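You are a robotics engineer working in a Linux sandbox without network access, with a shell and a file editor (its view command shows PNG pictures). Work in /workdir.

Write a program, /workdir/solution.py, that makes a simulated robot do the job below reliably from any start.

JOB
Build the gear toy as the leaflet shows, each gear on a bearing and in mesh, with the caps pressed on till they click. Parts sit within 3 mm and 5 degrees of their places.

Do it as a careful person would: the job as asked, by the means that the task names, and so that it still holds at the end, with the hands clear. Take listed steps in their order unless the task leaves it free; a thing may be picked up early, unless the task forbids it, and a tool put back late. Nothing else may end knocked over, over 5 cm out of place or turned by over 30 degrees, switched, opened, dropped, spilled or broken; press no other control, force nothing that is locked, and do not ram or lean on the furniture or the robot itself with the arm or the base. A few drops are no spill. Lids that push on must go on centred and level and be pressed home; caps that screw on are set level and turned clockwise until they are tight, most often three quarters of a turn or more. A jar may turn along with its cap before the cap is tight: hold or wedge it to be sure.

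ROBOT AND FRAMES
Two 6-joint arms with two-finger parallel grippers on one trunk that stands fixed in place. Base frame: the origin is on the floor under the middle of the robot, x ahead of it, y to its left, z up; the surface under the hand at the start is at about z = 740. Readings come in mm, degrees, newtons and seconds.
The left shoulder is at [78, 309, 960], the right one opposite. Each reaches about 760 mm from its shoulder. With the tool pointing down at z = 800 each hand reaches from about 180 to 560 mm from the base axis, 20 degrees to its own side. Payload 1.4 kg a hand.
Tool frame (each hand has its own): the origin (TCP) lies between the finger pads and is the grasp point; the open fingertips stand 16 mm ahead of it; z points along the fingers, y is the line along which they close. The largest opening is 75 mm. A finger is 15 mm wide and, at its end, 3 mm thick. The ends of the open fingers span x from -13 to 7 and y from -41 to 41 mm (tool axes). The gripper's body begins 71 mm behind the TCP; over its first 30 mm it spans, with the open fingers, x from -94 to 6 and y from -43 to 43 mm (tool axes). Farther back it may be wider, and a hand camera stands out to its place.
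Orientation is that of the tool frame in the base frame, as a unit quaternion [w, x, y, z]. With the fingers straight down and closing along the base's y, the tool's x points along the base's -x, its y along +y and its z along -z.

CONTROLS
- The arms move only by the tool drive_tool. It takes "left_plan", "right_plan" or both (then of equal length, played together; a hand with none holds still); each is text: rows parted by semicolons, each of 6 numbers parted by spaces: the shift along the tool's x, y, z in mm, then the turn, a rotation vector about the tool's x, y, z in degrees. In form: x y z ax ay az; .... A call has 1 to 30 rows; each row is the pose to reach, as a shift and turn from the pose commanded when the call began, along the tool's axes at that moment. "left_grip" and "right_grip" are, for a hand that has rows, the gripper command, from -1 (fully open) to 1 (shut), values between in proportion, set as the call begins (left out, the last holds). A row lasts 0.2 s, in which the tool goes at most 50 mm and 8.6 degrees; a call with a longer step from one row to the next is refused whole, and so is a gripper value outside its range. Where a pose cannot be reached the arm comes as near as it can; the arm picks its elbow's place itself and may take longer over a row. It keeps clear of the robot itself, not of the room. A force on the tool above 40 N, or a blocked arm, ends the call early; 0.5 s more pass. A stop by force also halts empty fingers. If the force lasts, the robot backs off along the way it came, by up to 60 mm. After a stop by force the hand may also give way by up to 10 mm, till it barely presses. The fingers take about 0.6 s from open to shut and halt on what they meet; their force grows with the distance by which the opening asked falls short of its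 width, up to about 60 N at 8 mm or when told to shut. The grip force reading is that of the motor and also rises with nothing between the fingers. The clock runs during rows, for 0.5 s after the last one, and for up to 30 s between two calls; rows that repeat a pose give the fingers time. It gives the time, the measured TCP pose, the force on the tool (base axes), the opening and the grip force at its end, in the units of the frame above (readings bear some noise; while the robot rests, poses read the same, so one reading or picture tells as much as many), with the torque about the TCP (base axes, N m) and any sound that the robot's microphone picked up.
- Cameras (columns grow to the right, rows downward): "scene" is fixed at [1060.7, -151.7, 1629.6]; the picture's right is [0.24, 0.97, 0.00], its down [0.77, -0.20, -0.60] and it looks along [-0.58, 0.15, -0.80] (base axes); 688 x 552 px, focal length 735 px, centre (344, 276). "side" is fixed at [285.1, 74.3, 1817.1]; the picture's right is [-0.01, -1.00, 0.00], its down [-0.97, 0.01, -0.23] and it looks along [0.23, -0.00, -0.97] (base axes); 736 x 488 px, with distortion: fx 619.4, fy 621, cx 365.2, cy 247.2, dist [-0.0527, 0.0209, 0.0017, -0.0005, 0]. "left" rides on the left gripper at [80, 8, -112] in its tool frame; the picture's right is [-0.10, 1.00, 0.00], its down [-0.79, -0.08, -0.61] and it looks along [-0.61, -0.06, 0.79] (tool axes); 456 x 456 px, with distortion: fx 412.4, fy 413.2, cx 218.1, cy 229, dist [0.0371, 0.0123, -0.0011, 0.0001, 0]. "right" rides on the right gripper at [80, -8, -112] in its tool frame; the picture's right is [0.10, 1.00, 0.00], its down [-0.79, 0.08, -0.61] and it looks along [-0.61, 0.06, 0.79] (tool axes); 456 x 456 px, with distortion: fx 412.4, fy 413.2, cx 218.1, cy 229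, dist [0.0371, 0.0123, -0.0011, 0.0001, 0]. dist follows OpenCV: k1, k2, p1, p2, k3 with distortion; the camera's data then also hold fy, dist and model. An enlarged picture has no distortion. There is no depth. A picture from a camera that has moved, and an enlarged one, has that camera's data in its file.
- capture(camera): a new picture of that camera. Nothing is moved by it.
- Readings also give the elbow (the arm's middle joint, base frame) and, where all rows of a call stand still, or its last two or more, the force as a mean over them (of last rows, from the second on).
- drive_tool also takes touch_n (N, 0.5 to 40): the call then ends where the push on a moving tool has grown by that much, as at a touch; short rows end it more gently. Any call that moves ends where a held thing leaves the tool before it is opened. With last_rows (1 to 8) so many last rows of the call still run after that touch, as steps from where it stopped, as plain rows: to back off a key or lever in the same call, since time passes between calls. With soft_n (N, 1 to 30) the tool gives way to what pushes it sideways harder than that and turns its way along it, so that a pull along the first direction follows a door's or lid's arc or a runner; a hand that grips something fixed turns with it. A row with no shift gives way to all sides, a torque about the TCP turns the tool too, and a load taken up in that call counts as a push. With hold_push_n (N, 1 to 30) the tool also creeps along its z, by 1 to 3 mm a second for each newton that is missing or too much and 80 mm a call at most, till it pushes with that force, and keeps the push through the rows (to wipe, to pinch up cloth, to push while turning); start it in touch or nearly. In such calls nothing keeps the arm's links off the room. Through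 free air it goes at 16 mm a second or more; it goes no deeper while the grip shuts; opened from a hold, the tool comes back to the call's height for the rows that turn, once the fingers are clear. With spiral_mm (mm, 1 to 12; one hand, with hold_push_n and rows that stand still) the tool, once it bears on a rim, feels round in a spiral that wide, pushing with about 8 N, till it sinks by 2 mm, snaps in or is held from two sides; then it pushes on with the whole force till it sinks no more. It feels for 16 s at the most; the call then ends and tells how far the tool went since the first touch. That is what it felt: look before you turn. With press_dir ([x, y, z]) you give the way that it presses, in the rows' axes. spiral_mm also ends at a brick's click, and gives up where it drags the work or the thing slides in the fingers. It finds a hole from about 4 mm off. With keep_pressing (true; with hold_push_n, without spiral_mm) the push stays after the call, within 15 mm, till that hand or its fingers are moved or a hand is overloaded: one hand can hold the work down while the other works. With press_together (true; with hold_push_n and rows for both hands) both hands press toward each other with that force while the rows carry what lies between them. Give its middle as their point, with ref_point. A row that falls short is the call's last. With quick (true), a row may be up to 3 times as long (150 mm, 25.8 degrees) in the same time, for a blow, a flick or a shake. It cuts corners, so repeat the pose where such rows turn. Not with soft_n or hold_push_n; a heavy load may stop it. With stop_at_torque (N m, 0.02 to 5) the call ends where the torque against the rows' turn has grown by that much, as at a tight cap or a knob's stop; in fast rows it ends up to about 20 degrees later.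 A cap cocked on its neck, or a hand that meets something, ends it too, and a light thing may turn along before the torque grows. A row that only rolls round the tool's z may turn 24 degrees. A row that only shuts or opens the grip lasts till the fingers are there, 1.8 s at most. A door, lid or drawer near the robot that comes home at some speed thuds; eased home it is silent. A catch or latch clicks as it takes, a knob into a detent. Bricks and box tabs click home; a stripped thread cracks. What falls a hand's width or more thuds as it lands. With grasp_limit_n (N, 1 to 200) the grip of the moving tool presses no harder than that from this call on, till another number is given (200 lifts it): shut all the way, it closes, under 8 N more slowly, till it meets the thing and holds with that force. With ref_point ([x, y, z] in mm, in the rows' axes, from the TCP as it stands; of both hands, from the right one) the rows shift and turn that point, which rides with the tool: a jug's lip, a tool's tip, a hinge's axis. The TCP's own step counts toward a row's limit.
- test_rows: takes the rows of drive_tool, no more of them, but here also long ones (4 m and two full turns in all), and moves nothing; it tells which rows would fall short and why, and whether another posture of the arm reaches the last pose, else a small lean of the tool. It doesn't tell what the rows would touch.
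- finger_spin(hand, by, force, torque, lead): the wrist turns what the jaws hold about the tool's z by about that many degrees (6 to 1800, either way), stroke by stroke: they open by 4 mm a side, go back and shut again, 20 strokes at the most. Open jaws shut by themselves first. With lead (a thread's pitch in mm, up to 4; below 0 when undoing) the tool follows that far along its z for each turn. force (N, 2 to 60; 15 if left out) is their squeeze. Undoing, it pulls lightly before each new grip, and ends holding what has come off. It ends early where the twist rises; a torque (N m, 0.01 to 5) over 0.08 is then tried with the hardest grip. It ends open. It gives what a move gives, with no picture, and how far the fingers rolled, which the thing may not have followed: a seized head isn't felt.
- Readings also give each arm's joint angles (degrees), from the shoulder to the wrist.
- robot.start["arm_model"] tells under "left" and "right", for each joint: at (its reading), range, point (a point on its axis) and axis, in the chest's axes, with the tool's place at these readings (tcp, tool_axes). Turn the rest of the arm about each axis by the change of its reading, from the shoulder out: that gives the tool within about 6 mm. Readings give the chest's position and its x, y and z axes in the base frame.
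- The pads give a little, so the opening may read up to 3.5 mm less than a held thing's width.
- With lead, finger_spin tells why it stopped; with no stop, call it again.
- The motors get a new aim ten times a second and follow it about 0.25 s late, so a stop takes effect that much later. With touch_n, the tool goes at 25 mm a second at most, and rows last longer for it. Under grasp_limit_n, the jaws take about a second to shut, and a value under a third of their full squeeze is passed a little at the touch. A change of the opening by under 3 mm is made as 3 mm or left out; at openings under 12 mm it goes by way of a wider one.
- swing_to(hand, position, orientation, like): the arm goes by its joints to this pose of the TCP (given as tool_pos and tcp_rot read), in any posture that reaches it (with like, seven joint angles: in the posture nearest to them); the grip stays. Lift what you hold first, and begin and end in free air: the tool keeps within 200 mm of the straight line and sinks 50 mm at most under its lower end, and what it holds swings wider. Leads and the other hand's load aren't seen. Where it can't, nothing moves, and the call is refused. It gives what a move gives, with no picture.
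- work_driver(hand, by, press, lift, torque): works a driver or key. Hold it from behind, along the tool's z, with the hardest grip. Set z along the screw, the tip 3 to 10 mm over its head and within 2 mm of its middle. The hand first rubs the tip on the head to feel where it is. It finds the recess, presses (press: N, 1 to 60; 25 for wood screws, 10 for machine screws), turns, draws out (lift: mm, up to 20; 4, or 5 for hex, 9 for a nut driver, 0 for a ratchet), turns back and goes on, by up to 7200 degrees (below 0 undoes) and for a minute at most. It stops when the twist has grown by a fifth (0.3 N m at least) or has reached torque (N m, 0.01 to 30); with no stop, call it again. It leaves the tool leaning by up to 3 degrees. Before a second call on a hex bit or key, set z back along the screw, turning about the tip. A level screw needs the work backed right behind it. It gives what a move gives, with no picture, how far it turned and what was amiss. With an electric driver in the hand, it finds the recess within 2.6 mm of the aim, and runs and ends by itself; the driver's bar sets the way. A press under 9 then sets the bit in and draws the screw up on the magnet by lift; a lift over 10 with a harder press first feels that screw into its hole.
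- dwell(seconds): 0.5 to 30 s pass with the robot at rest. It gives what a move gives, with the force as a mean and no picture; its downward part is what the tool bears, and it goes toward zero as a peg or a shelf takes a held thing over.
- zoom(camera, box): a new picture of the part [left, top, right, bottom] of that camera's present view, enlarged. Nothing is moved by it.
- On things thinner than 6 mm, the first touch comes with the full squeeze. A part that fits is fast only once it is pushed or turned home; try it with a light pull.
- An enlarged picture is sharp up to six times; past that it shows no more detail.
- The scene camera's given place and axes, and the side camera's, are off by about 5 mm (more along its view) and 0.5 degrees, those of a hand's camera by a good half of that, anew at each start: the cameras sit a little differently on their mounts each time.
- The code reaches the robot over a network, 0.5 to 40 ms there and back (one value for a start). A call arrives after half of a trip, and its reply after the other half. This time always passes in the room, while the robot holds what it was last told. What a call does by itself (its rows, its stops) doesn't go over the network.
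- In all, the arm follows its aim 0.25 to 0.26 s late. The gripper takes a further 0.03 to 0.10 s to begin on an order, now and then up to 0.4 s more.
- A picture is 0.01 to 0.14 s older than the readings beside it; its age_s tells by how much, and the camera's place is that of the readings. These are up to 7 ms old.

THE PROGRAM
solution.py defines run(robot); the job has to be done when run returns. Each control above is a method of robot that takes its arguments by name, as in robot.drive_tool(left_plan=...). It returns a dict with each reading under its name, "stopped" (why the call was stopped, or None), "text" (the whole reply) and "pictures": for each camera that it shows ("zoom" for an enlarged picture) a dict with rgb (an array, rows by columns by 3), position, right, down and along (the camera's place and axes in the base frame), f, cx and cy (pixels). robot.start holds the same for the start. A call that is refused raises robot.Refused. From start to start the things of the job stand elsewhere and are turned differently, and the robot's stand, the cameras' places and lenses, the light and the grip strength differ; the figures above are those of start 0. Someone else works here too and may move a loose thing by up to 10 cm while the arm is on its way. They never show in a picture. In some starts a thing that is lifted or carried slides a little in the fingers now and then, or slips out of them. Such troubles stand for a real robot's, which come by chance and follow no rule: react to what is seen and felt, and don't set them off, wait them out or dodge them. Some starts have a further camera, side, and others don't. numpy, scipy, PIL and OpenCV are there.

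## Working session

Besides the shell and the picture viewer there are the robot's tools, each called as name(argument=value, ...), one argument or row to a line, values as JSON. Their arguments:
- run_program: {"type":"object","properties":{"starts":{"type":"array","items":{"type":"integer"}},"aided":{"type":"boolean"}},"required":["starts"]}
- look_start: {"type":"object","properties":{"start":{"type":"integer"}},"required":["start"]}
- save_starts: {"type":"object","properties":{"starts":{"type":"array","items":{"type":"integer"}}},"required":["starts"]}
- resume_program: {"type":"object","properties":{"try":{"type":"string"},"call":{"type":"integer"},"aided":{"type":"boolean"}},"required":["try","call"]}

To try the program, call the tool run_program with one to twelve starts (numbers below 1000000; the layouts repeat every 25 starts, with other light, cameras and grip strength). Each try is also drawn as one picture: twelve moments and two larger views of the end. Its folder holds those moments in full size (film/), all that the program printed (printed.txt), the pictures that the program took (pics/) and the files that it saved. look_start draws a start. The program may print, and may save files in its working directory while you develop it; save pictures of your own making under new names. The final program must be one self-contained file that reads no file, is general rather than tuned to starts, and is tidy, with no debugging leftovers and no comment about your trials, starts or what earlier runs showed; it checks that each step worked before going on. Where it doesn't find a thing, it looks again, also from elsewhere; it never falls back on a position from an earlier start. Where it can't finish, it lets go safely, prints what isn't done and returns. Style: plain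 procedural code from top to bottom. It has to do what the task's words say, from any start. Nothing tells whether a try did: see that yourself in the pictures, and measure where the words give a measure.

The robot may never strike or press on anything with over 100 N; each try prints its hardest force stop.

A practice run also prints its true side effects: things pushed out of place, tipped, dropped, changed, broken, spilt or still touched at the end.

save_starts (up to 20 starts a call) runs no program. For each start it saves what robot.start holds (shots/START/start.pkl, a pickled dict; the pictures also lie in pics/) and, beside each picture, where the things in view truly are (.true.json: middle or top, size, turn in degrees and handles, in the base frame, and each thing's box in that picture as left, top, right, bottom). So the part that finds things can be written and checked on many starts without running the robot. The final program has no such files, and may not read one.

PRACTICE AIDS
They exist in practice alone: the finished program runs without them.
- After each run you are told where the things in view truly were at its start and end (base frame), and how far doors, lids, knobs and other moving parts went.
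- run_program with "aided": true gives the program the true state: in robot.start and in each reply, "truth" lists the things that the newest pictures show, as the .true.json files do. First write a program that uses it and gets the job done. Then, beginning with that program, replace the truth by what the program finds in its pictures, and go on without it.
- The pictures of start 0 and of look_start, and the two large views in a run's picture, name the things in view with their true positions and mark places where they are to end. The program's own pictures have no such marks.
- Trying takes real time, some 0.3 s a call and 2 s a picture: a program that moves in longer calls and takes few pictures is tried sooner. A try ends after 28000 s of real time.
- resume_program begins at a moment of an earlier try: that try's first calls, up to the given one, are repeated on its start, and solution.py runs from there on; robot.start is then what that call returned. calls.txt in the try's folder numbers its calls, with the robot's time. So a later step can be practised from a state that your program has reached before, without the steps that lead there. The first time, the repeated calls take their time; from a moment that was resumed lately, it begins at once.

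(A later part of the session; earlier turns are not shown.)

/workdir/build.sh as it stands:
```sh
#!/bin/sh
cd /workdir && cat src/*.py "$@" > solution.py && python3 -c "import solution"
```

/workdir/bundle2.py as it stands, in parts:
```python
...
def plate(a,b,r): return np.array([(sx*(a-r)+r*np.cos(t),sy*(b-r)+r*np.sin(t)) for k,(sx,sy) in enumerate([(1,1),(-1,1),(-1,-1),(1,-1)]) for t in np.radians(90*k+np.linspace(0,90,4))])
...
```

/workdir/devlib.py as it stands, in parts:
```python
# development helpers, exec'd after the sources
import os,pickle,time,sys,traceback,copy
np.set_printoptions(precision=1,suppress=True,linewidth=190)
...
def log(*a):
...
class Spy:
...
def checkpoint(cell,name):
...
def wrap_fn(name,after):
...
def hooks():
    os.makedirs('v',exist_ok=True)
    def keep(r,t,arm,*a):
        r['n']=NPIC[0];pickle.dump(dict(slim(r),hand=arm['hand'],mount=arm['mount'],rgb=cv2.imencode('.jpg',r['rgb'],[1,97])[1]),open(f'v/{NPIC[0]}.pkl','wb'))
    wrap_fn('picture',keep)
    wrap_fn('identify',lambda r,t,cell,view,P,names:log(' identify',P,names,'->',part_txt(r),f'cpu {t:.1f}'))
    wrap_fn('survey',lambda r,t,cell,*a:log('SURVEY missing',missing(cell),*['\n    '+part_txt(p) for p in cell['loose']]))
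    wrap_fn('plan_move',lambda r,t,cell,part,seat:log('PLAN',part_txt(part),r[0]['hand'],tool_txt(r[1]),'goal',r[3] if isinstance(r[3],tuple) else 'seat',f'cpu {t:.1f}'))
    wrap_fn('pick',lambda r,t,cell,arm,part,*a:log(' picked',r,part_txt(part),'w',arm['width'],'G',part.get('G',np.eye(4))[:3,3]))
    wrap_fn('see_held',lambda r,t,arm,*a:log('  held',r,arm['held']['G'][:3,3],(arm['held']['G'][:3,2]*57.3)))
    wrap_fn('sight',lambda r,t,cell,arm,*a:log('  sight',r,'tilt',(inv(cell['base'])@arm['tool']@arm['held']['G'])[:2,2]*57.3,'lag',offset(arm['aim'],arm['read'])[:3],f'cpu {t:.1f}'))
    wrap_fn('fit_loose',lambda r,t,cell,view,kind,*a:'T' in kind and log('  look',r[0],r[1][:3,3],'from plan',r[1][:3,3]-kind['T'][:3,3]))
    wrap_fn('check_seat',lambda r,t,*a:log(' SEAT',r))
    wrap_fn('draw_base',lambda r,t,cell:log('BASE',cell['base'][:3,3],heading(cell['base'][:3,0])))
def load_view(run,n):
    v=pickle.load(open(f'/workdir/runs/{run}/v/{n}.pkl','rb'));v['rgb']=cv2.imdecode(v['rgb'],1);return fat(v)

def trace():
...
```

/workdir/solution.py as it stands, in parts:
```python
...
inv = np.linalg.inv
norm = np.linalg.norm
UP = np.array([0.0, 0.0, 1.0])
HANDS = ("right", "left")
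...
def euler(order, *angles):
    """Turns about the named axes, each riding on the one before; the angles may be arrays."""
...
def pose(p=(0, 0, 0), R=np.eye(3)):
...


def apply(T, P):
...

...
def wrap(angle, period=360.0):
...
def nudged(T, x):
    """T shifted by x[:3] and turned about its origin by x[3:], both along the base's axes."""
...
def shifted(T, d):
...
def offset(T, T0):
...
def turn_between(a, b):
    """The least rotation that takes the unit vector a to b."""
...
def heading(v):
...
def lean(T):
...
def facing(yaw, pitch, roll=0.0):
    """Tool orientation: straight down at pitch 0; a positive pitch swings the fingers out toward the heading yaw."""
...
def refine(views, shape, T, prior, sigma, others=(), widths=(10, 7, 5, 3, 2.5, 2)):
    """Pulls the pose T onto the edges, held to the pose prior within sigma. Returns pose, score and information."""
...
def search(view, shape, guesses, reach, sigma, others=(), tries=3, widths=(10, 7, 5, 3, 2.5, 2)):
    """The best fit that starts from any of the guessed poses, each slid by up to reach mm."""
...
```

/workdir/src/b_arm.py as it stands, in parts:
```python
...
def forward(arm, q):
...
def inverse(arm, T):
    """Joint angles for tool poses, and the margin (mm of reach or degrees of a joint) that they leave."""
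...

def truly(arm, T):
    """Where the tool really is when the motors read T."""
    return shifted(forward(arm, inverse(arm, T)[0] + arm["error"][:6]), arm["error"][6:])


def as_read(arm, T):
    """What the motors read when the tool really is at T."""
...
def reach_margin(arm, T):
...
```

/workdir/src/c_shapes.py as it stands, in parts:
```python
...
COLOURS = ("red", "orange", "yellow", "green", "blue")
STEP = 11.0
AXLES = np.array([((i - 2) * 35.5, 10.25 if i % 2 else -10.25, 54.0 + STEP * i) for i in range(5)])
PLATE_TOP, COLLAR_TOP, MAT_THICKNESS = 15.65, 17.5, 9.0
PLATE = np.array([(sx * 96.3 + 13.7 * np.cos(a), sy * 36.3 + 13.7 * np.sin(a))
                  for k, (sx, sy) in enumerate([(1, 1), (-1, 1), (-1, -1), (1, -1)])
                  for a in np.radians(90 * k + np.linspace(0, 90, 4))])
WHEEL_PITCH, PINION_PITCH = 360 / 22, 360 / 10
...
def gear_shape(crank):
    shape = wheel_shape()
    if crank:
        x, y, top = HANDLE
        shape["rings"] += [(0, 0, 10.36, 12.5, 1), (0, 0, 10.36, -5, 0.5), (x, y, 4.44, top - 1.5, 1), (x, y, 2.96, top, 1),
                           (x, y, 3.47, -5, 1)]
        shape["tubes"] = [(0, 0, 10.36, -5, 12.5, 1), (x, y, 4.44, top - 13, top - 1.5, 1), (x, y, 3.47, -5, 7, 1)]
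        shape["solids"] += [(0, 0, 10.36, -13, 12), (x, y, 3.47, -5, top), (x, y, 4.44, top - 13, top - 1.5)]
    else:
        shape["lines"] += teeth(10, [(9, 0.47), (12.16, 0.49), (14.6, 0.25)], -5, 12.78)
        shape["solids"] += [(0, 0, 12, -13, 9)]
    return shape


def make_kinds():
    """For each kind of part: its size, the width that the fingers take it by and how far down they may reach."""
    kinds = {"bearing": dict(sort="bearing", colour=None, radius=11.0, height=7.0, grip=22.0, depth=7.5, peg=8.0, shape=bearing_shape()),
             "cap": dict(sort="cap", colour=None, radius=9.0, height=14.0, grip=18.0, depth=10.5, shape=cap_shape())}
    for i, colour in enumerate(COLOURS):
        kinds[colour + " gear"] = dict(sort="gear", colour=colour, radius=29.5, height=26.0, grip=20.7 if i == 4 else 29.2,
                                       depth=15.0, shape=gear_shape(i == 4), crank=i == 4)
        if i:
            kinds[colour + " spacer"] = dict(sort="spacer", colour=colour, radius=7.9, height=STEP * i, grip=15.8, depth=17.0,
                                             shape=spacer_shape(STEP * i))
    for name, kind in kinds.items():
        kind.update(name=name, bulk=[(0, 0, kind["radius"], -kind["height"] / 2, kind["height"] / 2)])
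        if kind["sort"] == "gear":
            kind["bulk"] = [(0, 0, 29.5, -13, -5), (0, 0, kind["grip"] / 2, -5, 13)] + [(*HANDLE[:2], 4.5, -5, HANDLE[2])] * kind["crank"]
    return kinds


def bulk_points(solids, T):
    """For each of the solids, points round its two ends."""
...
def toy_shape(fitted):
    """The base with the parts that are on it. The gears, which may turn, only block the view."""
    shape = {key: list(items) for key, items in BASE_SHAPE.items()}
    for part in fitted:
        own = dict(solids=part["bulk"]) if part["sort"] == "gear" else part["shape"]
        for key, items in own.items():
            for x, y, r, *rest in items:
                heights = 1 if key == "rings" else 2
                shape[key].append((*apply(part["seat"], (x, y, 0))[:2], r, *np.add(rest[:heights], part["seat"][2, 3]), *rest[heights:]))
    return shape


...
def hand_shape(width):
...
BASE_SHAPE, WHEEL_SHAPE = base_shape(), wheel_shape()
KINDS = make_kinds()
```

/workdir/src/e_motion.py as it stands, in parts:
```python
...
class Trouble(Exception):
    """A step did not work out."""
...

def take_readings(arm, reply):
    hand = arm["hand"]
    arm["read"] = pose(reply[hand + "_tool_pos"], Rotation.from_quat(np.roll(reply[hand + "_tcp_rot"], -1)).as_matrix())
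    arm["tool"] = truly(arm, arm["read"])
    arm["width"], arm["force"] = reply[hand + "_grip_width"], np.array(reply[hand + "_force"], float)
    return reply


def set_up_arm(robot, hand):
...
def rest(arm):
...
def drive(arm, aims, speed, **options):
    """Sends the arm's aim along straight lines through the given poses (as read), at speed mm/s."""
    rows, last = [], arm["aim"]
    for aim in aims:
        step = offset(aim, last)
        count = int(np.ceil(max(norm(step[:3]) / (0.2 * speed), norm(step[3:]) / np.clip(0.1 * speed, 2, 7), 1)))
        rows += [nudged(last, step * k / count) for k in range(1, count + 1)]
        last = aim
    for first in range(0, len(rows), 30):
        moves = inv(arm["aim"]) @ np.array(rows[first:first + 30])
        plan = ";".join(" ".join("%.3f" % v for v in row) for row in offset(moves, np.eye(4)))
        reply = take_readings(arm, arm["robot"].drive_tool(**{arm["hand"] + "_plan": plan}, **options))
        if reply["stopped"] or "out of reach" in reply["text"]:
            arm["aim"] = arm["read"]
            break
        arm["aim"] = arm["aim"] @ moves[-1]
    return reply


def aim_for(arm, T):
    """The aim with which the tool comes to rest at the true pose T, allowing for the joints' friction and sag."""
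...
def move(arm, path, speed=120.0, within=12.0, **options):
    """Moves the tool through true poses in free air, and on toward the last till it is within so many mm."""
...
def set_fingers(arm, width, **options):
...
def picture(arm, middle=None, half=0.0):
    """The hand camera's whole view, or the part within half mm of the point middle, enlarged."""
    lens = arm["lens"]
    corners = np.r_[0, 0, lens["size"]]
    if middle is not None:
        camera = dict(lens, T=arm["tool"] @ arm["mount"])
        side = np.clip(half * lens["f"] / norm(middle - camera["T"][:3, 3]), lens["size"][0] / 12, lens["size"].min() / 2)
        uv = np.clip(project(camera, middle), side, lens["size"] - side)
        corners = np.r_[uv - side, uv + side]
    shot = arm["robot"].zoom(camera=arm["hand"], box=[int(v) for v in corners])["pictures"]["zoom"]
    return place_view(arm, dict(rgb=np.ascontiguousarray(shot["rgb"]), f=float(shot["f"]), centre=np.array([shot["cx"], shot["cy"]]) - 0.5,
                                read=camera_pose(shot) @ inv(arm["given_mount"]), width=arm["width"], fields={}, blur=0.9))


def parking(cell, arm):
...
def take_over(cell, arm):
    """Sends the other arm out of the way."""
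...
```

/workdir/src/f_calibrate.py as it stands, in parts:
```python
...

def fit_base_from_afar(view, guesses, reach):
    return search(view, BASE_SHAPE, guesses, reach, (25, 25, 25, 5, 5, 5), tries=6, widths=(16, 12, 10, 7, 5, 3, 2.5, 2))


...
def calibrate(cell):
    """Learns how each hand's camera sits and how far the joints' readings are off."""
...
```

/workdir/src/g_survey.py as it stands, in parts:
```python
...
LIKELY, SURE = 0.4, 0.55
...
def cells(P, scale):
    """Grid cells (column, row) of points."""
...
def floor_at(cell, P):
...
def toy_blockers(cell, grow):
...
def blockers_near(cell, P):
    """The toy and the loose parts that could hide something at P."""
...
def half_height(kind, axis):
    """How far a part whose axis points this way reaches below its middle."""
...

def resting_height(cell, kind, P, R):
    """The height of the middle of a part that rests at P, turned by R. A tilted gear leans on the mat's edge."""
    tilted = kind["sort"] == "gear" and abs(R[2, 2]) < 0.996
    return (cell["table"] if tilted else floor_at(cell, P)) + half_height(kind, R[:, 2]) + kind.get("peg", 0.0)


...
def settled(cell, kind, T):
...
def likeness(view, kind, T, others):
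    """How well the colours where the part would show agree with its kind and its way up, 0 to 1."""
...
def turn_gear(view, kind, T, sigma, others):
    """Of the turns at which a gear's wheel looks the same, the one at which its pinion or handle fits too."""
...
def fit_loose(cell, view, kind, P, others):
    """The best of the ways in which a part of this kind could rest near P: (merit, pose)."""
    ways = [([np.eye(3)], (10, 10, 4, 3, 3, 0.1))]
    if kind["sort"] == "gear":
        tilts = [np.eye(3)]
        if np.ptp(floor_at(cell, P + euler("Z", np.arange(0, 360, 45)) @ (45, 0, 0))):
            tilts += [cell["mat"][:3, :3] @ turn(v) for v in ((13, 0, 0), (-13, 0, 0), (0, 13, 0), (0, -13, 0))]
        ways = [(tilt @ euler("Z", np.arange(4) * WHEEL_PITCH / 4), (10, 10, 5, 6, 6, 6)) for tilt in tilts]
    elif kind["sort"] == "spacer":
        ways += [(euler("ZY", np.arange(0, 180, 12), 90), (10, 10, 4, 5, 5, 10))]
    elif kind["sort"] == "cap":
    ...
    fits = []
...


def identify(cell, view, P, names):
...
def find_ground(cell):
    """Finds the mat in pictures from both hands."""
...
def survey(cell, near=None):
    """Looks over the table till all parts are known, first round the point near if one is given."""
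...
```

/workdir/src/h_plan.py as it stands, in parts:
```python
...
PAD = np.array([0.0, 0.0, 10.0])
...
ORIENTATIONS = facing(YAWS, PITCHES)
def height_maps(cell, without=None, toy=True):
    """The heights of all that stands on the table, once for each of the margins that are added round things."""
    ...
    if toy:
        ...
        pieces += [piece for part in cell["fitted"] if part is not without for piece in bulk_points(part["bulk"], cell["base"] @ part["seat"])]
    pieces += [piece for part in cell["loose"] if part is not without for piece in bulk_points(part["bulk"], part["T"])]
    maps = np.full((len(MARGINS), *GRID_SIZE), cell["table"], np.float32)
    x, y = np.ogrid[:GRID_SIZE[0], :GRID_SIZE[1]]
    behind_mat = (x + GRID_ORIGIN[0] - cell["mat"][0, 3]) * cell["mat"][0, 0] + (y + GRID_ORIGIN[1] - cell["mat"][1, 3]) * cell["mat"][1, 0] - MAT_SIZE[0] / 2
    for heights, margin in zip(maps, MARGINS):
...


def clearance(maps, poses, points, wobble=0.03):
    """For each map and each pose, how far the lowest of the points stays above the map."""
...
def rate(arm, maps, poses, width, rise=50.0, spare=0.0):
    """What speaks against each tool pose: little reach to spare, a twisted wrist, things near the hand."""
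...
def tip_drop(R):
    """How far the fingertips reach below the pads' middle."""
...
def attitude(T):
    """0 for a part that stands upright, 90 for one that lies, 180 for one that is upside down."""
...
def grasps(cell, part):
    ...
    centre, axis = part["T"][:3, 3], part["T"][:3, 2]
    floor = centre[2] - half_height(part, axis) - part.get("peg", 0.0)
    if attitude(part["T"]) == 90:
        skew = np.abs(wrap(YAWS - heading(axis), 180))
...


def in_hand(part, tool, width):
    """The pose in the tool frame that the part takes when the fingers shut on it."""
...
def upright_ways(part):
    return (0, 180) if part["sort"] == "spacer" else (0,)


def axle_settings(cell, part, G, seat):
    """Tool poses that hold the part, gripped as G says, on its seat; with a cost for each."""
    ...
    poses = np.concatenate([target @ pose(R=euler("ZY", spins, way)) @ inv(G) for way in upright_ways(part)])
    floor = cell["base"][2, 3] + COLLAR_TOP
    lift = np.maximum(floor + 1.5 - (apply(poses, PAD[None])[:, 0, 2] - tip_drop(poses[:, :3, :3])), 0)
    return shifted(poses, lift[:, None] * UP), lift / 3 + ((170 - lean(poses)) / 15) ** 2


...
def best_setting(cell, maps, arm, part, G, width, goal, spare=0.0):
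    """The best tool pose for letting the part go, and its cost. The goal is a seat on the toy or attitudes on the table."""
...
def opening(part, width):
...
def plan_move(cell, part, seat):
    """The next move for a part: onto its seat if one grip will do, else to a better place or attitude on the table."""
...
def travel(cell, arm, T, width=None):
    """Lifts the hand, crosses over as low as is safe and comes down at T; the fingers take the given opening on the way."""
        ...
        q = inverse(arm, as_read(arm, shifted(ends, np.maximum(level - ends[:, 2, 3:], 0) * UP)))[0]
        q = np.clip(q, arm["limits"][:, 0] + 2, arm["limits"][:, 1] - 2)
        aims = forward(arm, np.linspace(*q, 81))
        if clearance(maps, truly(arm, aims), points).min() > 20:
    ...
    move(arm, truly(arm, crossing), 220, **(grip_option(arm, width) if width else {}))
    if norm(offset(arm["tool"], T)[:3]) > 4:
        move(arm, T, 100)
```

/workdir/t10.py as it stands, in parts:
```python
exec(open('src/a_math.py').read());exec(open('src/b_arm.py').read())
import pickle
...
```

```bash
cd /workdir; ls runs/025_start0 runs/025_start0/film; du -sh runs; df -h . | tail -1; python3 - <<'EOF'
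import re
def sub(path,old,new,count=1):
    s=open(path).read();assert old in s,(path,old);open(path,'w').write(s.replace(old,new,count))
# arm
s=open('src/b_arm.py').read()
s=s.replace('''def truly(arm, T):''','''def bent(arm, q, elbow):
    """The joint angles q brought inside their ranges, with the elbow bent by at least so many degrees."""
    q = q + np.maximum(elbow - q[..., 2:3], 0) * (0, -0.5, 1, -0.5, 0, 0)
    return np.clip(q, arm["limits"][:, 0] + 1, arm["limits"][:, 1] - 1)


def truly(arm, T):''')
open('src/b_arm.py','w').write(s)
p='src/e_motion.py'
sub(p,'''def take_readings(arm, reply):
    hand = arm["hand"]
''','''def listen(arm, reply):
    arm["clicked"] = arm.get("clicked") or "snap" in reply["text"] or "click" in reply["text"]
    return reply


def take_readings(arm, reply):
    hand = arm["hand"]
''')
sub(p,'''np.array(reply[hand + "_force"], float)
    return reply''','''np.array(reply[hand + "_force"], float)
    return listen(arm, reply)''')
sub(p,'''        last = aim
    for first in range(0, len(rows), 30):
        moves = inv(arm["aim"]) @ np.array(rows[first:first + 30])
        plan = ";".join(" ".join("%.3f" % v for v in row) for row in offset(moves, np.eye(4)))
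        reply = take_readings(arm, arm["robot"].drive_tool(**{arm["hand"] + "_plan": plan}, **options))
''','''        last = aim
    rows = forward(arm, bent(arm, inverse(arm, np.array(rows))[0], 11))
    for first in range(0, len(rows), 30):
        moves = inv(arm["aim"]) @ rows[first:first + 30]
        plan = ";".join(" ".join("%.3f" % v for v in row) for row in offset(moves, np.eye(4)))
        try:
            reply = take_readings(arm, arm["robot"].drive_tool(**{arm["hand"] + "_plan": plan}, **options))
        except arm["robot"].Refused as refusal:
            raise Trouble("the %s arm refuses the move (%s)" % (arm["hand"], refusal))
''')
sub(p,'''    shot = arm["robot"].zoom(camera=arm["hand"], box=[int(v) for v in corners])["pictures"]["zoom"]''','''    shot = listen(arm, arm["robot"].zoom(camera=arm["hand"], box=[int(v) for v in corners]))["pictures"]["zoom"]''')
p='src/h_plan.py'
sub(p,'''        q = np.clip(q, arm["limits"][:, 0] + 2, arm["limits"][:, 1] - 2)
        aims = forward(arm, np.linspace(*q, 81))''','''        aims = forward(arm, np.linspace(*bent(arm, q, 20), 81))''')
sub(p,'''    if norm(offset(arm["tool"], T)[:3]) > 4:
        move(arm, T, 100)''','''    if norm(offset(arm["tool"], T)[:3]) > 4:
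        move(arm, T, 100, 6.0)''')
sub(p,'''    pieces += [piece for part in cell["loose"] if part is not without for piece in bulk_points(part["bulk"], part["T"])]
''','''    pieces += [piece for part in cell["loose"] if part is not without for piece in bulk_points(part["bulk"], part["T"])]
    pegs = [P for P in cell["pegs"] or () if without is None or norm(P[:2] - without["T"][:2, 3]) > 12]
    pieces += [piece for P in pegs for piece in bulk_points([(0, 0, 6, -12, 5)], pose(P))]
''')
sub(p,'''    floor = centre[2] - half_height(part, axis) - part.get("peg", 0.0)
''','''    floor = centre[2] - half_height(part, axis) - peg_under(cell, part, centre, axis)
''')
p='src/g_survey.py'
sub(p,'''def resting_height(cell, kind, P, R):''','''def peg_under(cell, kind, P, axis):
    """The bearings come on pegs, which hold them so many mm above the mat."""
    on_peg = cell["pegs"] is None or any(norm((P - peg)[:2]) < 12 for peg in cell["pegs"])
    return 8.0 * (kind["sort"] == "bearing" and abs(axis[2]) > 0.9 and on_peg)


def resting_height(cell, kind, P, R):''')
sub(p,'''+ half_height(kind, R[:, 2]) + kind.get("peg", 0.0)''','''+ half_height(kind, R[:, 2]) + peg_under(cell, kind, P, R[:, 2])''')
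sub(p,'''    elif kind["sort"] == "spacer":
        ways += [''','''    elif kind["sort"] == "spacer" or (kind["sort"] == "bearing" and not peg_under(cell, kind, P, UP)):
        ways += [''')
p='src/c_shapes.py'
sub(p,'''depth=7.5, peg=8.0, ''','''depth=7.5, ''')
sub(p,'''        own = dict(solids=part["bulk"]) if part["sort"] == "gear" else part["shape"]
''','''        own = dict(part["shape"], lines=[])
        if part["sort"] == "gear":
            own = dict(solids=part["bulk"], rings=[ring for ring in own["rings"] if ring[0] == 0 and ring[3] > 0])
''')
sub(p,'''The gears, which may turn, only block the view."""''','''Of the gears, which may turn, only the hubs' edges count."""''')
sub(p,'''        shape["solids"] += [(0, 0, 12, -13, 9)]''','''        shape["rings"] += [(0, 0, 9, 13, 1)]
        shape["solids"] += [(0, 0, 12, -13, 9)]''')
sub('src/h_plan.py','''    return (0, 180) if part["sort"] == "spacer" else (0,)''','''    return (0, 180) if part["sort"] in ("spacer", "bearing") else (0,)''')
sub('src/h_plan.py','''    floor = cell["base"][2, 3] + COLLAR_TOP
    lift = np.maximum(floor + 1.5 - (apply(poses, PAD[None])[:, 0, 2] - tip_drop(poses[:, :3, :3])), 0)
''','''    lift = lift_off_plate(cell, poses)
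''')
sub('src/h_plan.py','''def axle_settings(''','''def tip_height(T):
    return T[..., 2, 3] + T[..., 2, :3] @ PAD - tip_drop(T[..., :3, :3])


def lift_off_plate(cell, T):
    """How much higher than T the tool has to stay to keep its fingers off the toy's plate."""
    return np.maximum(cell["base"][2, 3] + COLLAR_TOP + 1.5 - tip_height(T), 0)


def axle_settings(''')
sub('src/f_calibrate.py','''def fit_base_from_afar(view, guesses, reach):
    return search(view, BASE_SHAPE, guesses, reach, (25, 25, 25, 5, 5, 5), tries=6,''','''def fit_base_from_afar(view, guesses, reach, shape=BASE_SHAPE, others=()):
    return search(view, shape, guesses, reach, (25, 25, 25, 5, 5, 5), others, tries=6,''')
EOF
cat > src/i_handle.py <<'EOF'
# ---------------------------------------------------------------- taking parts and setting them down

def forget(cell, part):
    cell["loose"] = [other for other in cell["loose"] if other is not part]


def close_up(arm, part, T, margin=14.0):
    return picture(arm, T[:3, 3], np.hypot(part["radius"], part["height"] / 2) + margin)


def held_pose(arm):
    return arm["tool"] @ arm["held"]["G"]


def held_blockers(arm):
    return [(dict(solids=arm["held"]["bulk"]), held_pose(arm), 1.5)] if arm["held"] else []


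def see_held(arm):
    """Looks how the held part sits between the fingers, where it may have slid or tilted. Returns the picture."""
    part = arm["held"]
    view = close_up(arm, part, held_pose(arm))
    local = dict(view, T=arm["mount"], blockers=[(hand_shape(view["width"]), np.eye(4), 0.5)])
    G, shape, sigma = part["G"], part["shape"], (2.5, 1.5, 2.5, 3, 4, 3)
    spun = G @ pose(R=euler("Z", np.arange(-8, 9, 4) if part["sort"] == "gear" else np.zeros(1)))
    fits = [refine([local], shape, G, G, sigma, widths=(7, 5, 3, 2.5, 2)), search(local, shape, spun, 8, sigma)]
    if max(fit[1] for fit in fits) < 0.55:
        tilted = [nudged(T, (0, 0, 0, 0, tilt, 0)) for T in spun for tilt in range(-45, 46, 10)]
        fits.append(search(local, shape, tilted, 12, sigma, tries=6))
    G, score, _ = max(fits, key=lambda fit: fit[1])
    if part["sort"] == "gear":
        G, score, _ = turn_gear(local, part, G, sigma, ())
    if score < 0.33 or arm["width"] < part["width"] - 4:
        raise Trouble("the %s is not seen in the hand" % part["name"])
    part["G"] = G
    return view


def shut_on(arm, part, T, width):
    """Closes the fingers on the part at T, gently first so that it centres itself. False if they hold something else."""
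    G = in_hand(dict(part, T=T), arm["tool"], width)
    set_fingers(arm, 0, grasp_limit_n=22)
    if not width - 5 < arm["width"] < width + 2.5:
        return False
    set_fingers(arm, 0, grasp_limit_n=200)
    arm["held"], part["G"], part["width"] = part, G, arm["width"]
    return True


def let_go(arm, width, rise):
    set_fingers(arm, width)
    arm["held"] = None
    move(arm, shifted(arm["tool"], rise * UP), 70)


def pick(cell, arm, part, grasp, width):
    """Takes the part. False if it turns out to lie elsewhere or otherwise, so that the plan has to be made anew."""
    planned, P = part["T"], part["T"][:3, 3]
    take_over(cell, arm)
    over = P[2] + half_height(part, planned[:3, 2]) - tip_height(grasp)
    travel(cell, arm, shifted(grasp, (over + 14) * UP), opening(part, width))
    merit, T = fit_loose(cell, close_up(arm, part, planned, 22), part, P, blockers_near(cell, P))
    if merit < LIKELY:
        forget(cell, part)
        survey(cell, P)
        return False
    part["T"] = settled(cell, part, T)
    alike = (T[:3, :3] * planned[:3, :3]).sum(0)
    turned = (abs(alike[2]) if len(upright_ways(part)) > 1 else alike[2]) < 0.99 or (part.get("crank") and alike[0] < 0.97)
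    if turned or norm((T[:3, 3] - P)[:2]) > 9:
        return False
    grasp = shifted(grasp, T[:3, 3] - P)
    move(arm, shifted(grasp, (over + 5) * UP), 40, 3.0)
    move(arm, grasp, 40, 1.6)
    forget(cell, part)
    if not shut_on(arm, part, T, width):
        let_go(arm, opening(part, width), 45)
        survey(cell, P)
        return False
    move(arm, shifted(arm["tool"], 25 * UP), 50)
    see_held(arm)
    return True


def set_down(cell, arm, ways):
    """Sets the held part down on a free spot, if possible in one of the given attitudes, and looks how it came to rest."""
    part, maps = arm["held"], height_maps(cell)
    T, cost = best_setting(cell, maps, arm, part, part["G"], part["width"], ways)
    if cost == np.inf and part["sort"] != "gear":
        T, cost = best_setting(cell, maps, arm, part, part["G"], part["width"], (0, 90, 180))
    if cost == np.inf:
        raise Trouble("there is no place for the %s" % part["name"])
    travel(cell, arm, shifted(T, 15 * UP))
    move(arm, T, 30, 2.5)
    T = held_pose(arm)
    let_go(arm, part["width"] + 14, 30)
    found = identify(cell, close_up(arm, part, T, 25), T[:3, 3], [part["name"]])
    if found["merit"] > LIKELY:
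        cell["loose"].append(dict(found, moves=part.get("moves", 0) + 1))
    else:
        survey(cell, T[:3, 3])


EOF
cat > src/j_thread.py <<'EOF'
# ---------------------------------------------------------------- putting parts on the axles

PUSH_LIMIT = 33.0
STIFFNESS, FLEX = 2.1, 0.16


def seat_of(cell, name, axle):
    """Where a part belongs, in the frame of the base. A gear is turned so that it meshes with the one before."""
    kind, spin = KINDS[name], 0.0
    bottom = COLLAR_TOP + {"spacer": 0, "bearing": STEP * axle, "gear": STEP * axle + 2, "cap": STEP * axle + 28.5}[kind["sort"]]
    if kind["sort"] == "gear" and axle:
        before = next(part for part in cell["fitted"] if part["name"] == COLOURS[axle - 1] + " gear")
        line = heading(AXLES[axle] - AXLES[axle - 1])
        spin = line + 180 + WHEEL_PITCH / 2 - wrap(heading(before["seat"][:3, 0]) - line, PINION_PITCH) * WHEEL_PITCH / PINION_PITCH
    return pose((*AXLES[axle, :2], bottom + kind["height"] / 2), euler("Z", spin))


def see_toy(cell, views, reach, others=()):
    """Fits the base, with all that is on it, in the pictures."""
    shape, sigma = toy_shape(cell["fitted"]), (4, 4, 3, 1, 1, 2)
    T = search(views[0], shape, [cell["base"]], reach, sigma, others, 2)[0]
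    T, score, _ = refine(views, shape, T, T, sigma, others, (7, 5, 3, 2.5, 2))
    if score < 0.4:
        raise Trouble("the base is not where it was")
    cell["base"] = T


def holding_at(cell, arm, seat, rise):
    """The tool pose, turned as little as can be, that holds the part so many mm above its seat."""
    part, target = arm["held"], cell["base"] @ shifted(seat, rise * UP)
    R = held_pose(arm)[:3, :3]
    R = turn_between(R[:, 2], target[:3, 2] * np.sign(R[2, 2])) @ R
    if part["sort"] == "gear":
        R = R @ euler("Z", wrap(heading(R.T @ target[:3, 0]), WHEEL_PITCH))
    return pose(target[:3, 3], R) @ inv(part["G"])


def sight(cell, arm, seat, reach=6):
    """Looks at the held part and the toy together. Returns where the part's lower end is, from its seat's."""
    see_toy(cell, [picture(arm), see_held(arm)], reach, held_blockers(arm))
    T = inv(cell["base"]) @ held_pose(arm)
    if 12 < lean(T) < 168:
        raise Trouble("the %s has tilted in the hand" % arm["held"]["name"])
    return T[:3, 3] - seat[:3, 3] + (UP - T[:3, 2] * np.sign(T[2, 2])) * arm["held"]["height"] / 2


def start_on_axle(cell, arm, axle, seat):
    """Lines the held part up with the axle and lowers it till the tip is in its bore. Returns its height above the seat."""
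    part = arm["held"]
    to_tip = AXLES[axle, 2] - (seat[2, 3] - part["height"] / 2) - 5 * (part["sort"] == "gear")
    for _ in range(10):
        move(arm, holding_at(cell, arm, seat, to_tip + 9), 50, 3.0)
        move(arm, holding_at(cell, arm, seat, to_tip + 3), 40, 2.0)
        if norm(sight(cell, arm, seat)[:2]) < 1.3:
            arm["idle_force"], base = arm["force"], cell["base"]
            drive(arm, [aim_for(arm, holding_at(cell, arm, seat, to_tip - 7))], 20)
            miss = sight(cell, arm, seat)
            cell["base"] = base
            if norm(miss[:2]) < 2.5 and miss[2] < to_tip - (1.5 if part["sort"] == "bearing" else 4):
                return miss[2]
    raise Trouble("the %s does not go onto its axle" % part["name"])


def press(cell, arm, seat, rise):
    """Pushes the held part down its axle in steps, giving way sideways, and takes the load off again.

    Spacers and gears slide, and a gear is twisted where teeth meet. A bearing takes a firm push, a cap one that makes it
    click. Returns how far above the seat the part is felt to be."""
    sort, twists = arm["held"]["sort"], [-5, 10, -10, 5]

    def height():
        return arm["tool"][2, 3] + FLEX * max(arm["force"][2] - arm["idle_force"][2], 0)

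    seated = height() - rise
    for _ in range(30):
        push, rise = arm["force"] - arm["idle_force"], height() - seated
        home = arm["clicked"] if sort == "cap" else rise < 2 and push[2] > 26 if sort == "bearing" else rise < 0.5 or (rise < 3 and push[2] > 5)
        if home or norm(arm["force"]) > PUSH_LIMIT:
            break
        if sort == "gear" and push[2] > 6 and twists:
            pivot = pose(held_pose(arm)[:3, 3])
            drive(arm, [pivot @ pose(R=euler("Z", twists.pop())) @ inv(pivot) @ arm["aim"]], 20)
            continue
        step = min({"cap": 4, "bearing": 9}.get(sort, min(rise + 1.5, 8)), (PUSH_LIMIT + 4 - norm(arm["force"])) / STIFFNESS)
        if drive(arm, [shifted(arm["aim"], 0.4 * (push[2] > 10) * push * (1, 1, 0) - step * UP)], 25)["stopped"]:
            break
    rise = height() - seated
    if arm["force"][2] - arm["idle_force"][2] > 4:
        drive(arm, [shifted(as_read(arm, holding_at(cell, arm, seat, min(rise, max(rise / 2, rise - 3)))), arm["trim"])], 30)
    return rise


def find_on_axle(cell, arm, part, seat, rise):
    """Looks for the part on its axle, between the seat and where it was let go. Returns its pose in the base's frame."""
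    for _ in range(3):
        middle = cell["base"] @ shifted(seat, max(rise, 0) / 2 * UP)
        views = [picture(arm), close_up(arm, part, middle, 14 + max(rise, 0) / 2)]
        try:
            see_toy(cell, views, 10, [(dict(solids=part["bulk"]), middle, 1.5 + max(rise, 0) / 2)])
        except Trouble:
            find_toy(cell, arm)
            continue
        others, sigma = toy_blockers(cell, 0.0), (0.4, 0.4, 3, 1, 1, 5)
        spins = np.arange(4) * WHEEL_PITCH / 4 if part["sort"] == "gear" else [0]
        guesses = [cell["base"] @ seat @ pose((0, 0, z), euler("Z", spin)) for z in np.arange(0, max(rise, 0) + 8, 2.5) for spin in spins]
        T, score, _ = max((refine(views[1:], part["shape"], T, T, sigma, others) for T in guesses), key=lambda fit: fit[1])
        if part["sort"] == "gear":
            T, score, _ = turn_gear(views[1], part, T, sigma, others)
        found, eye = (apply(inv(cell["base"]), P) - seat[:3, 3] for P in (T[:3, 3], views[1]["T"][:3, 3]))
        found -= eye * (found[:2] @ eye[:2]) / (eye[:2] @ eye[:2])
        if score > 0.35 and likeness(views[1], part, T, others) > 0.4 and norm(found[:2]) < 2:
            return pose(seat[:3, 3] + found[2] * UP, euler("Z", heading((inv(cell["base"]) @ T)[:3, 0])))
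        move(arm, shifted(arm["tool"], 15 * UP), 70)
    raise Trouble("the %s is not on its axle" % part["name"])


def thread(cell, arm, axle, seat):
    """Brings the held part over the axle, puts it on its seat and sees that it sits; if not, takes it again and presses on."""
    part = arm["held"]
    T, cost = best_setting(cell, height_maps(cell), arm, part, part["G"], part["width"], seat)
    if cost == np.inf:
        return set_down(cell, arm, upright_ways(part))
    over_toy = cell["base"][2, 3] + AXLES[-1, 2] + 20 - (T @ part["G"])[2, 3] + part["height"] / 2
    travel(cell, arm, shifted(T, over_toy * UP))
    sight(cell, arm, seat, 14)
    arm["clicked"] = False
    rise = start_on_axle(cell, arm, axle, seat)
    for retries in (3, 2, 1, 0):
        rise = press(cell, arm, seat, rise)
        grasp = inv(cell["base"]) @ holding_at(cell, arm, seat, 0)
        let_go(arm, part["width"] + 9, 24)
        found = find_on_axle(cell, arm, part, seat, rise)
        rise = found[2, 3] - seat[2, 3]
        home = rise < 1.6 and (arm["clicked"] or part["sort"] != "cap")
        if home or not retries:
            break
        grasp = cell["base"] @ grasp
        grasp = shifted(grasp, (rise + lift_off_plate(cell, grasp)) * UP)
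        try:
            travel_down(arm, grasp)
        except Trouble:
            break
        arm["idle_force"] = arm["force"]
        if not shut_on(arm, part, cell["base"] @ found, part["grip"]):
            let_go(arm, part["width"] + 9, 24)
            break
    cell["fitted"].append(dict(part, seat=pose(seat[:3, 3], found[:3, :3]), home=home))


def travel_down(arm, T):
    move(arm, shifted(T, 20 * UP), 60, 3.0)
    move(arm, T, 40, 2.0)


EOF
cat > src/k_base.py <<'EOF'
# ---------------------------------------------------------------- finding the base again and drawing it nearer

def find_toy(cell, arm):
    """Looks from above for the base, which may have been shifted or turned."""
    start, shape = cell["base"], toy_shape(cell["fitted"])
    guesses = start @ pose(R=euler("Z", np.arange(-40, 41, 5)))
    for back, aside in ((130, 40), (190, 90), (80, 120), (150, -20)):
        poses = pose((max(start[0, 3] - back, 260), start[1, 3] + arm["side"] * aside, cell["table"] + 240), facing(0, np.arange(5, 50, 5)))
        travel(cell, arm, poses[np.argmax(reach_margin(arm, poses) > 6)])
        view = picture(arm)
        fits = [fit_base_from_afar(view, near, reach, shape, held_blockers(arm)) for near, reach in (([start], 12), (guesses, 120))]
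        T, score, _ = max(fits, key=lambda fit: fit[1])
        if score > 0.45 and lean(T) < 10:
            cell["base"] = pose(np.r_[T[:2, 3], cell["table"] + MAT_THICKNESS], euler("Z", heading(T[:3, 0])))
            return
    raise Trouble("the base is not to be seen")


def base_place(cell):
    """The handiest pose on the mat to which the base can slide without touching anything."""
    start = cell["base"]
    places = np.array([(x, y, start[2, 3]) for x in range(440, 601, 10) for y in range(-120, 121, 10)])
    far = np.max([norm((places - arm["foot"])[:, :2], axis=1) for arm in cell["arms"].values()], 0)
    rim = np.concatenate([np.linspace(p, q, 20) for p, q in zip(PLATE, np.roll(PLATE, 1, 0))])
    rim = np.c_[rim, np.full(len(rim), 1.0)]
    maps = height_maps(cell, toy=False)[2:]
    for P in places[np.argsort(far + 0.5 * places[:, 0])]:
        way = pose(np.linspace(start[:3, 3], P, 12)[2:], start[:3, :3])
        if clearance(maps, way, rim).min() > -5 and floor_at(cell, apply(way[-1], rim * 1.1)).min() > cell["table"]:
            return way[-1]
    return start


def slide_base(cell, axle, shift):
    """Takes the base by an axle and slides that axle along the mat."""
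    maps, loose, best = height_maps(cell), height_maps(cell, toy=False), (np.inf,)
    tip = apply(cell["base"], AXLES[axle])
    col, row = cells(tip, 1)
    maps[:, row - 21:row + 22, col - 21:col + 22] = cell["base"][2, 3] + COLLAR_TOP
    for arm in cell["arms"].values():
        for depth in (45, 35, 25, 15):
            poses = pose(tip - depth * UP - ORIENTATIONS @ PAD, ORIENTATIONS)
            cost = rate(arm, maps, poses, 24) + rate(arm, loose, shifted(poses, shift), 24) - depth / 10
            best = min(best, (cost.min(), arm, poses[cost.argmin()], depth), key=lambda move: move[0])
    if best[0] == np.inf:
        return
    _, arm, grasp, depth = best
    take_over(cell, arm)
    grasp = inv(cell["base"]) @ grasp
    travel(cell, arm, shifted(cell["base"] @ grasp, (depth + 25) * UP), 24)
    see_toy(cell, [picture(arm)], 15)
    move(arm, shifted(cell["base"] @ grasp, (depth + 8) * UP), 50, 2.0)
    move(arm, cell["base"] @ grasp, 50, 2.0)
    set_fingers(arm, 0, grasp_limit_n=40)
    start = arm["read"]
    for _ in range(2 if arm["width"] > 4 else 0):
        drive(arm, [shifted(arm["aim"], shift - (arm["read"] - start)[:3, 3] * (1, 1, 0))], 40)
    cell["base"] = shifted(cell["base"], (arm["read"] - start)[:3, 3] * (1, 1, 0))
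    drive(arm, [arm["read"]], 40)
    let_go(arm, 24, depth + 25)
    find_toy(cell, arm)


def draw_base(cell):
    """Slides the base to where both arms work on it with ease: by its middle first, then by an end that is out of line."""
    goal = base_place(cell)
    for axles in ((2,), (0, 4), (0, 4), (0, 4)):
        shifts = (apply(goal, AXLES) - apply(cell["base"], AXLES)) * (1, 1, 0)
        axle = max(axles, key=lambda axle: norm(shifts[axle]))
        if norm(shifts[axle]) > 18:
            slide_base(cell, axle, shifts[axle])


EOF
cat > src/l_job.py <<'EOF'
# ---------------------------------------------------------------- the job

STEPS = ([(colour + " spacer", axle) for axle, colour in enumerate(COLOURS) if axle] + [("bearing", axle) for axle in range(5)]
         + [(colour + " gear", axle) for axle, colour in enumerate(COLOURS)] + [("cap", axle) for axle in range(5)])


def recover(cell):
    """After a mishap: lifts the hand, finds the base, sets down what is still held and looks for what was lost."""
    arm = max(cell["arms"].values(), key=lambda arm: norm((arm["tool"] - parking(cell, arm))[:3, 3]))
    rest(arm)
    arm["trim"], P = np.zeros(3), arm["tool"][:3, 3]
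    if arm["held"] and arm["width"] < arm["held"]["width"] - 4:
        arm["held"] = None
    if not arm["held"]:
        set_fingers(arm, max(arm["width"], 20))
    drive(arm, [shifted(arm["read"], np.clip(cell["table"] + 200 - P[2], 0, 50) * UP)], 60)
    find_toy(cell, arm)
    if arm["held"]:
        set_down(cell, arm, upright_ways(arm["held"]))
    survey(cell, P)


def persist(cell, step, tries):
    """Repeats a step till it reports success, putting things right after each mishap."""
    trouble = None
    for _ in range(tries):
        try:
            if trouble:
                recover(cell)
            trouble = None
            if step():
                return
        except Trouble as mishap:
            trouble = mishap
            print("Trying again:", trouble)
    raise trouble or Trouble("the tries are used up")


def advance(cell, name, axle):
    """Makes the next move with a part of this name. True once it is on its axle."""
    if name not in [part["name"] for part in cell["loose"]]:
        survey(cell)
    parts = [part for part in cell["loose"] if part["name"] == name]
    if not parts:
        raise Trouble("no %s is to be found" % name)
    part = min(parts, key=lambda part: (attitude(part["T"]), norm(part["T"][:3, 3] - cell["base"][:3, 3])))
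    seat, count = seat_of(cell, name, axle), len(cell["fitted"])
    arm, grasp, width, goal = plan_move(cell, part, seat)
    if pick(cell, arm, part, grasp, width):
        if goal is seat:
            thread(cell, arm, axle, seat)
        else:
            set_down(cell, arm, goal)
    return len(cell["fitted"]) > count


def clear_hands(cell):
    for arm in cell["arms"].values():
        if arm["held"]:
            set_down(cell, arm, upright_ways(arm["held"]))
        travel(cell, arm, parking(cell, arm), 75.0)
    return True


def run(robot):
    cell = dict(arms={hand: set_up_arm(robot, hand) for hand in HANDS}, table=740.0, loose=[], fitted=[], pegs=None)
    try:
        calibrate(cell)
        find_ground(cell)
        persist(cell, lambda: survey(cell) or True, 3)
        cell["pegs"] = [part["T"][:3, 3] for part in cell["loose"] if part["sort"] == "bearing"]
        persist(cell, lambda: draw_base(cell) or True, 4)
        for name, axle in STEPS:
            persist(cell, lambda: advance(cell, name, axle), 14)
    except Trouble as trouble:
        print("Stopped:", trouble)
    try:
        if "mat" in cell:
            persist(cell, lambda: clear_hands(cell), 3)
    except Trouble as trouble:
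        print("The hands are not clear:", trouble)
    done = [part["home"] for part in cell["fitted"]] + [False] * len(STEPS)
    undone = ["%s on axle %d" % (name, axle + 1) for (name, axle), home in zip(STEPS, done) if not home]
    print("Not done: " + ", ".join(undone) if undone else "The gear toy is built.")
EOF
python3 - <<'EOF'
s=open('/workdir/devlib.py').read()
a=s.index("    wrap_fn('see_held'");b=s.index('def load_view')
s=s[:a]+'''    def rec(kind,cell,arm,part,T,seat): RECS.append(dict(kind=kind,n=(NPIC[0]-1,NPIC[0]),base=cell['base'],T=T,name=part['name'],seat=seat,fitted=[(p['name'],p['seat']) for p in cell['fitted']]));pickle.dump(RECS,open('recs.pkl','wb'))
    SC={}
    wrap_fn('refine',lambda r,t,views,shape,*a,**k:SC.__setitem__('toy' if 'hulls' in shape else 'part',max(r[1],0 if 'hulls' in shape else SC.get('part',0))))
    def sc(): s='sc %.2f %.2f'%(SC.get('toy',0),SC.get('part',0));SC.clear();return s
    def sighted(r,t,cell,arm,seat,*a):
        log('  sight',r,'tilt %.0f'%min(lean(inv(cell['base'])@held_pose(arm)),180-lean(inv(cell['base'])@held_pose(arm))),'F',arm['force'],'G',arm['held']['G'][:3,3],sc());rec('sight',cell,arm,arm['held'],held_pose(arm),seat)
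    wrap_fn('sight',sighted)
    wrap_fn('fit_loose',lambda r,t,cell,view,kind,*a:'T' in kind and log('  look',r[0],'from plan',r[1][:3,3]-kind['T'][:3,3],'lean %.0f'%lean(r[1]),sc()[:0]))
    def seated(r,t,cell,arm,part,seat,rise):
        log(' SEAT',part['name'],'rise',r[2,3]-seat[2,3],'felt',rise,'spin %.1f'%wrap(heading(r[:3,0])-heading(seat[:3,0]),WHEEL_PITCH),sc(),'base',cell['base'][:3,3],'%.0f'%heading(cell['base'][:3,0]));rec('seat',cell,arm,part,cell['base']@r,seat)
    wrap_fn('find_on_axle',seated)
    f=press
    def pressing(cell,arm,seat,rise):
        TRACE[:]=[arm];r=f(cell,arm,seat,rise);log('  press',rise,'->',r,'Fz',*TRACE[1:],'end',arm['force']);TRACE[:]=[];return r
    globals()['press']=pressing
    wrap_fn('drive',lambda r,t,arm,*a,**k:TRACE and TRACE.append(int(arm['force'][2])))
    wrap_fn('find_toy',lambda r,t,cell,arm:log('TOY',cell['base'][:3,3],heading(cell['base'][:3,0]),sc()))
    wrap_fn('base_place',lambda r,t,cell:log('BASE',cell['base'][:3,3],heading(cell['base'][:3,0]),'goal',r[:3,3],'mat',cell['mat'][:3,3]))
    wrap_fn('calibrate',lambda r,t,cell:log('CAL',*[a['error'] for a in cell['arms'].values()],cell['table']))
    wrap_fn('thread',lambda r,t,cell,*a:checkpoint(cell,str(len(cell['fitted']))))
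    g=Trouble.__init__
    def made(s,*a): g(s,*a);log('TROUBLE',*a,'at',' > '.join(f.name for f in traceback.extract_stack()[:-1] if f.name not in('g','<lambda>','persist','run','<module>','pressing'))[-70:])
    Trouble.__init__=made
RECS=[];TRACE=[]
'''+s[b:]
open('/workdir/devlib.py','w').write(s)
open('/workdir/full.py','w').write('''real_run=run
def run(robot):
    robot=Spy(robot);hooks();said=[]
    globals()['print']=lambda *a:(said.append(' '.join(map(str,a))),log('PRINT',*a))
    try: real_run(robot)
    except Exception: log(trace());said.append(trace())
    log('END real %.0f'%(time.time()-T0));del globals()['print'];print(len(said)-1,said[-1][:200])
''')
EOF
./build.sh devlib.py full.py; python3 -m pyflakes solution.py 2>/dev/null | head
```

```text
runs/025_start0:
calls.txt
film
film.png
log.txt
pics
printed.txt
solution.py
v

runs/025_start0/film:
00_279s.png
01_279s.png
02_294s.png
03_294s.png
04_309s.png
05_309s.png
06_326s.png
07_326s.png
08_343s.png
09_343s.png
10_351s.png
11_351s.png
940M	runs
/dev/vda        252G  2.4G   79G   3% /
```

```bash
cd /workdir; sed -i 's/holding_at(cell, arm, seat, min(rise, max(rise \/ 2, rise - 3)))/holding_at(cell, arm, seat, rise - 1)/' src/j_thread.py; ./build.sh devlib.py full.py
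```

```text
(no output)
```

run_program(
  starts=[2],
)

```text
start 2: the program crashed; ended at 57 s after 52 calls; force stops 0; side effects: none; picture: runs/026_start2/film.png
truly, at the start (base frame, mm): gear toy base middle [540.0, 0.0, 798.0], turned -90.0 degrees; skate bearing middle [550.0, -160.0, 760.0], turned -90.0 degrees; double gear middle [647.0, 149.0, 762.0], turned 5.0 degrees; axle spacer middle [620.0, -182.0, 754.0], turned 1.0 degrees; skate bearing middle [538.0, -205.0, 760.0], turned -90.0 degrees; double gear middle [492.0, 177.0, 762.0], turned 37.0 degrees; axle spacer middle [642.0, 0.0, 760.0], turned -135.0 degrees; skate bearing middle [550.0, -250.0, 760.0], turned -90.0 degrees; double gear middle [533.0, 287.0, 762.0], turned 74.0 degrees; axle spacer middle [651.0, -242.0, 765.0], turned 99.0 degrees; skate bearing middle [538.0, -295.0, 760.0], turned -90.0 degrees; double gear middle [632.0, 364.0, 762.0], turned -43.0 degrees; axle spacer middle [508.0, -349.0, 771.0], turned 20.0 degrees; skate bearing middle [550.0, -340.0, 760.0], turned -90.0 degrees; crank gear middle [427.0, 381.0, 766.0], turned 63.0 degrees; axle cap middle [475.0, -155.0, 756.0], turned 129.0 degrees
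truly, at the end (base frame, mm): gear toy base middle [540.0, 0.0, 798.0], turned -90.0 degrees; skate bearing middle [550.0, -160.0, 760.0], turned -90.0 degrees; double gear middle [647.0, 149.0, 762.0], turned 5.0 degrees; axle spacer middle [620.0, -182.0, 754.0], turned 1.0 degrees; skate bearing middle [538.0, -205.0, 760.0], turned -90.0 degrees; double gear middle [492.0, 177.0, 762.0], turned 37.0 degrees; axle spacer middle [642.0, 0.0, 760.0], turned -135.0 degrees; skate bearing middle [550.0, -250.0, 760.0], turned -90.0 degrees; double gear middle [533.0, 287.0, 762.0], turned 74.0 degrees; axle spacer middle [651.0, -242.0, 765.0], turned 99.0 degrees; skate bearing middle [538.0, -295.0, 760.0], turned -90.0 degrees; double gear middle [632.0, 364.0, 762.0], turned -43.0 degrees; axle spacer middle [508.0, -349.0, 771.0], turned 20.0 degrees; skate bearing middle [550.0, -340.0, 760.0], turned -90.0 degrees; crank gear middle [427.0, 381.0, 766.0], turned 63.0 degrees; axle cap middle [475.0, -155.0, 756.0], turned 129.0 degrees
Traceback (most recent call last):
  File "solution.py", line 1713, in run
    try: real_run(robot)
         ~~~~~~~~^^^^^^^
  File "solution.py", line 1611, in run
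    calibrate(cell)
    ~~~~~~~~~^^^^^^
  File "solution.py", line 1667, in g
    t=time.process_time();r=f(*a,**k);after(r,time.process_time()-t,*a,**k);return r
                                      ~~~~~^^^^^^^^^^^^^^^^^^^^^^^^^^^^^^^^
  File "solution.py", line 1698, in <lambda>
    wrap_fn('calibrate',lambda r,t,cell:log('CAL',*[a['error'] for a in cell['arms'].values()],cell['table']))
                                        ~~~^^^^^^^^^^^^^^^^^^^^^^^^^^^^^^^^^^^^^^^^^^^^^^^^^^^^^^^^^^^^^^^^^^
  File "solution.py", line 1641, in log
    print(f'[{CALLS[0]} {SIMT[0]:.0f}s p{NPIC[0]}]',*[round(float(x),2) if isinstance(x,(float,np.floating)) else x for x in a],file=LOG[0],flush=True)
    ~~~~~^^^^^^^^^^^^^^^^^^^^^^^^^^^^^^^^^^^^^^^^^^^^^^^^^^^^^^^^^^^^^^^^^^^^^^^^^^^^^^^^^^^^^^^^^^^^^^^^^^^^^^^^^^^^^^^^^^^^^^^^^^^^^^^^^^^^^^^^^^^^^^
TypeError: run.<locals>.<lambda>() got an unexpected keyword argument 'file'

During handling of the above exception, another exception occurred:

Traceback (most recent call last):
  File "solution.py", line 1714, in run
    except Exception: log(trace());said.append(trace())
                      ~~~^^^^^^^^^
  File "solution.py", line 1641, in log
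    print(f'[{CALLS[0]} {SIMT[0]:.0f}s p{NPIC[0]}]',*[round(float(x),2) if isinstance(x,(float,np.floating)) else x for x in a],file=LOG[0],flush=True)
    ~~~~~^^^^^^^^^^^^^^^^^^^^^^^^^^^^^^^^^^^^^^^^^^^^^^^^^^^^^^^^^^^^^^^^^^^^^^^^^^^^^^^^^^^^^^^^^^^^^^^^^^^^^^^^^^^^^^^^^^^^^^^^^^^^^^^^^^^^^^^^^^^^^^
TypeError: run.<locals>.<lambda>() got an unexpected keyword argument 'file'
```

```bash
cd /workdir; sed -i "s/^    print(f'\[{CALLS/    builtins.print(f'[{CALLS/; s/^import os,pickle/import builtins,os,pickle/" devlib.py; ./build.sh devlib.py full.py
```

```text
(no output)
```

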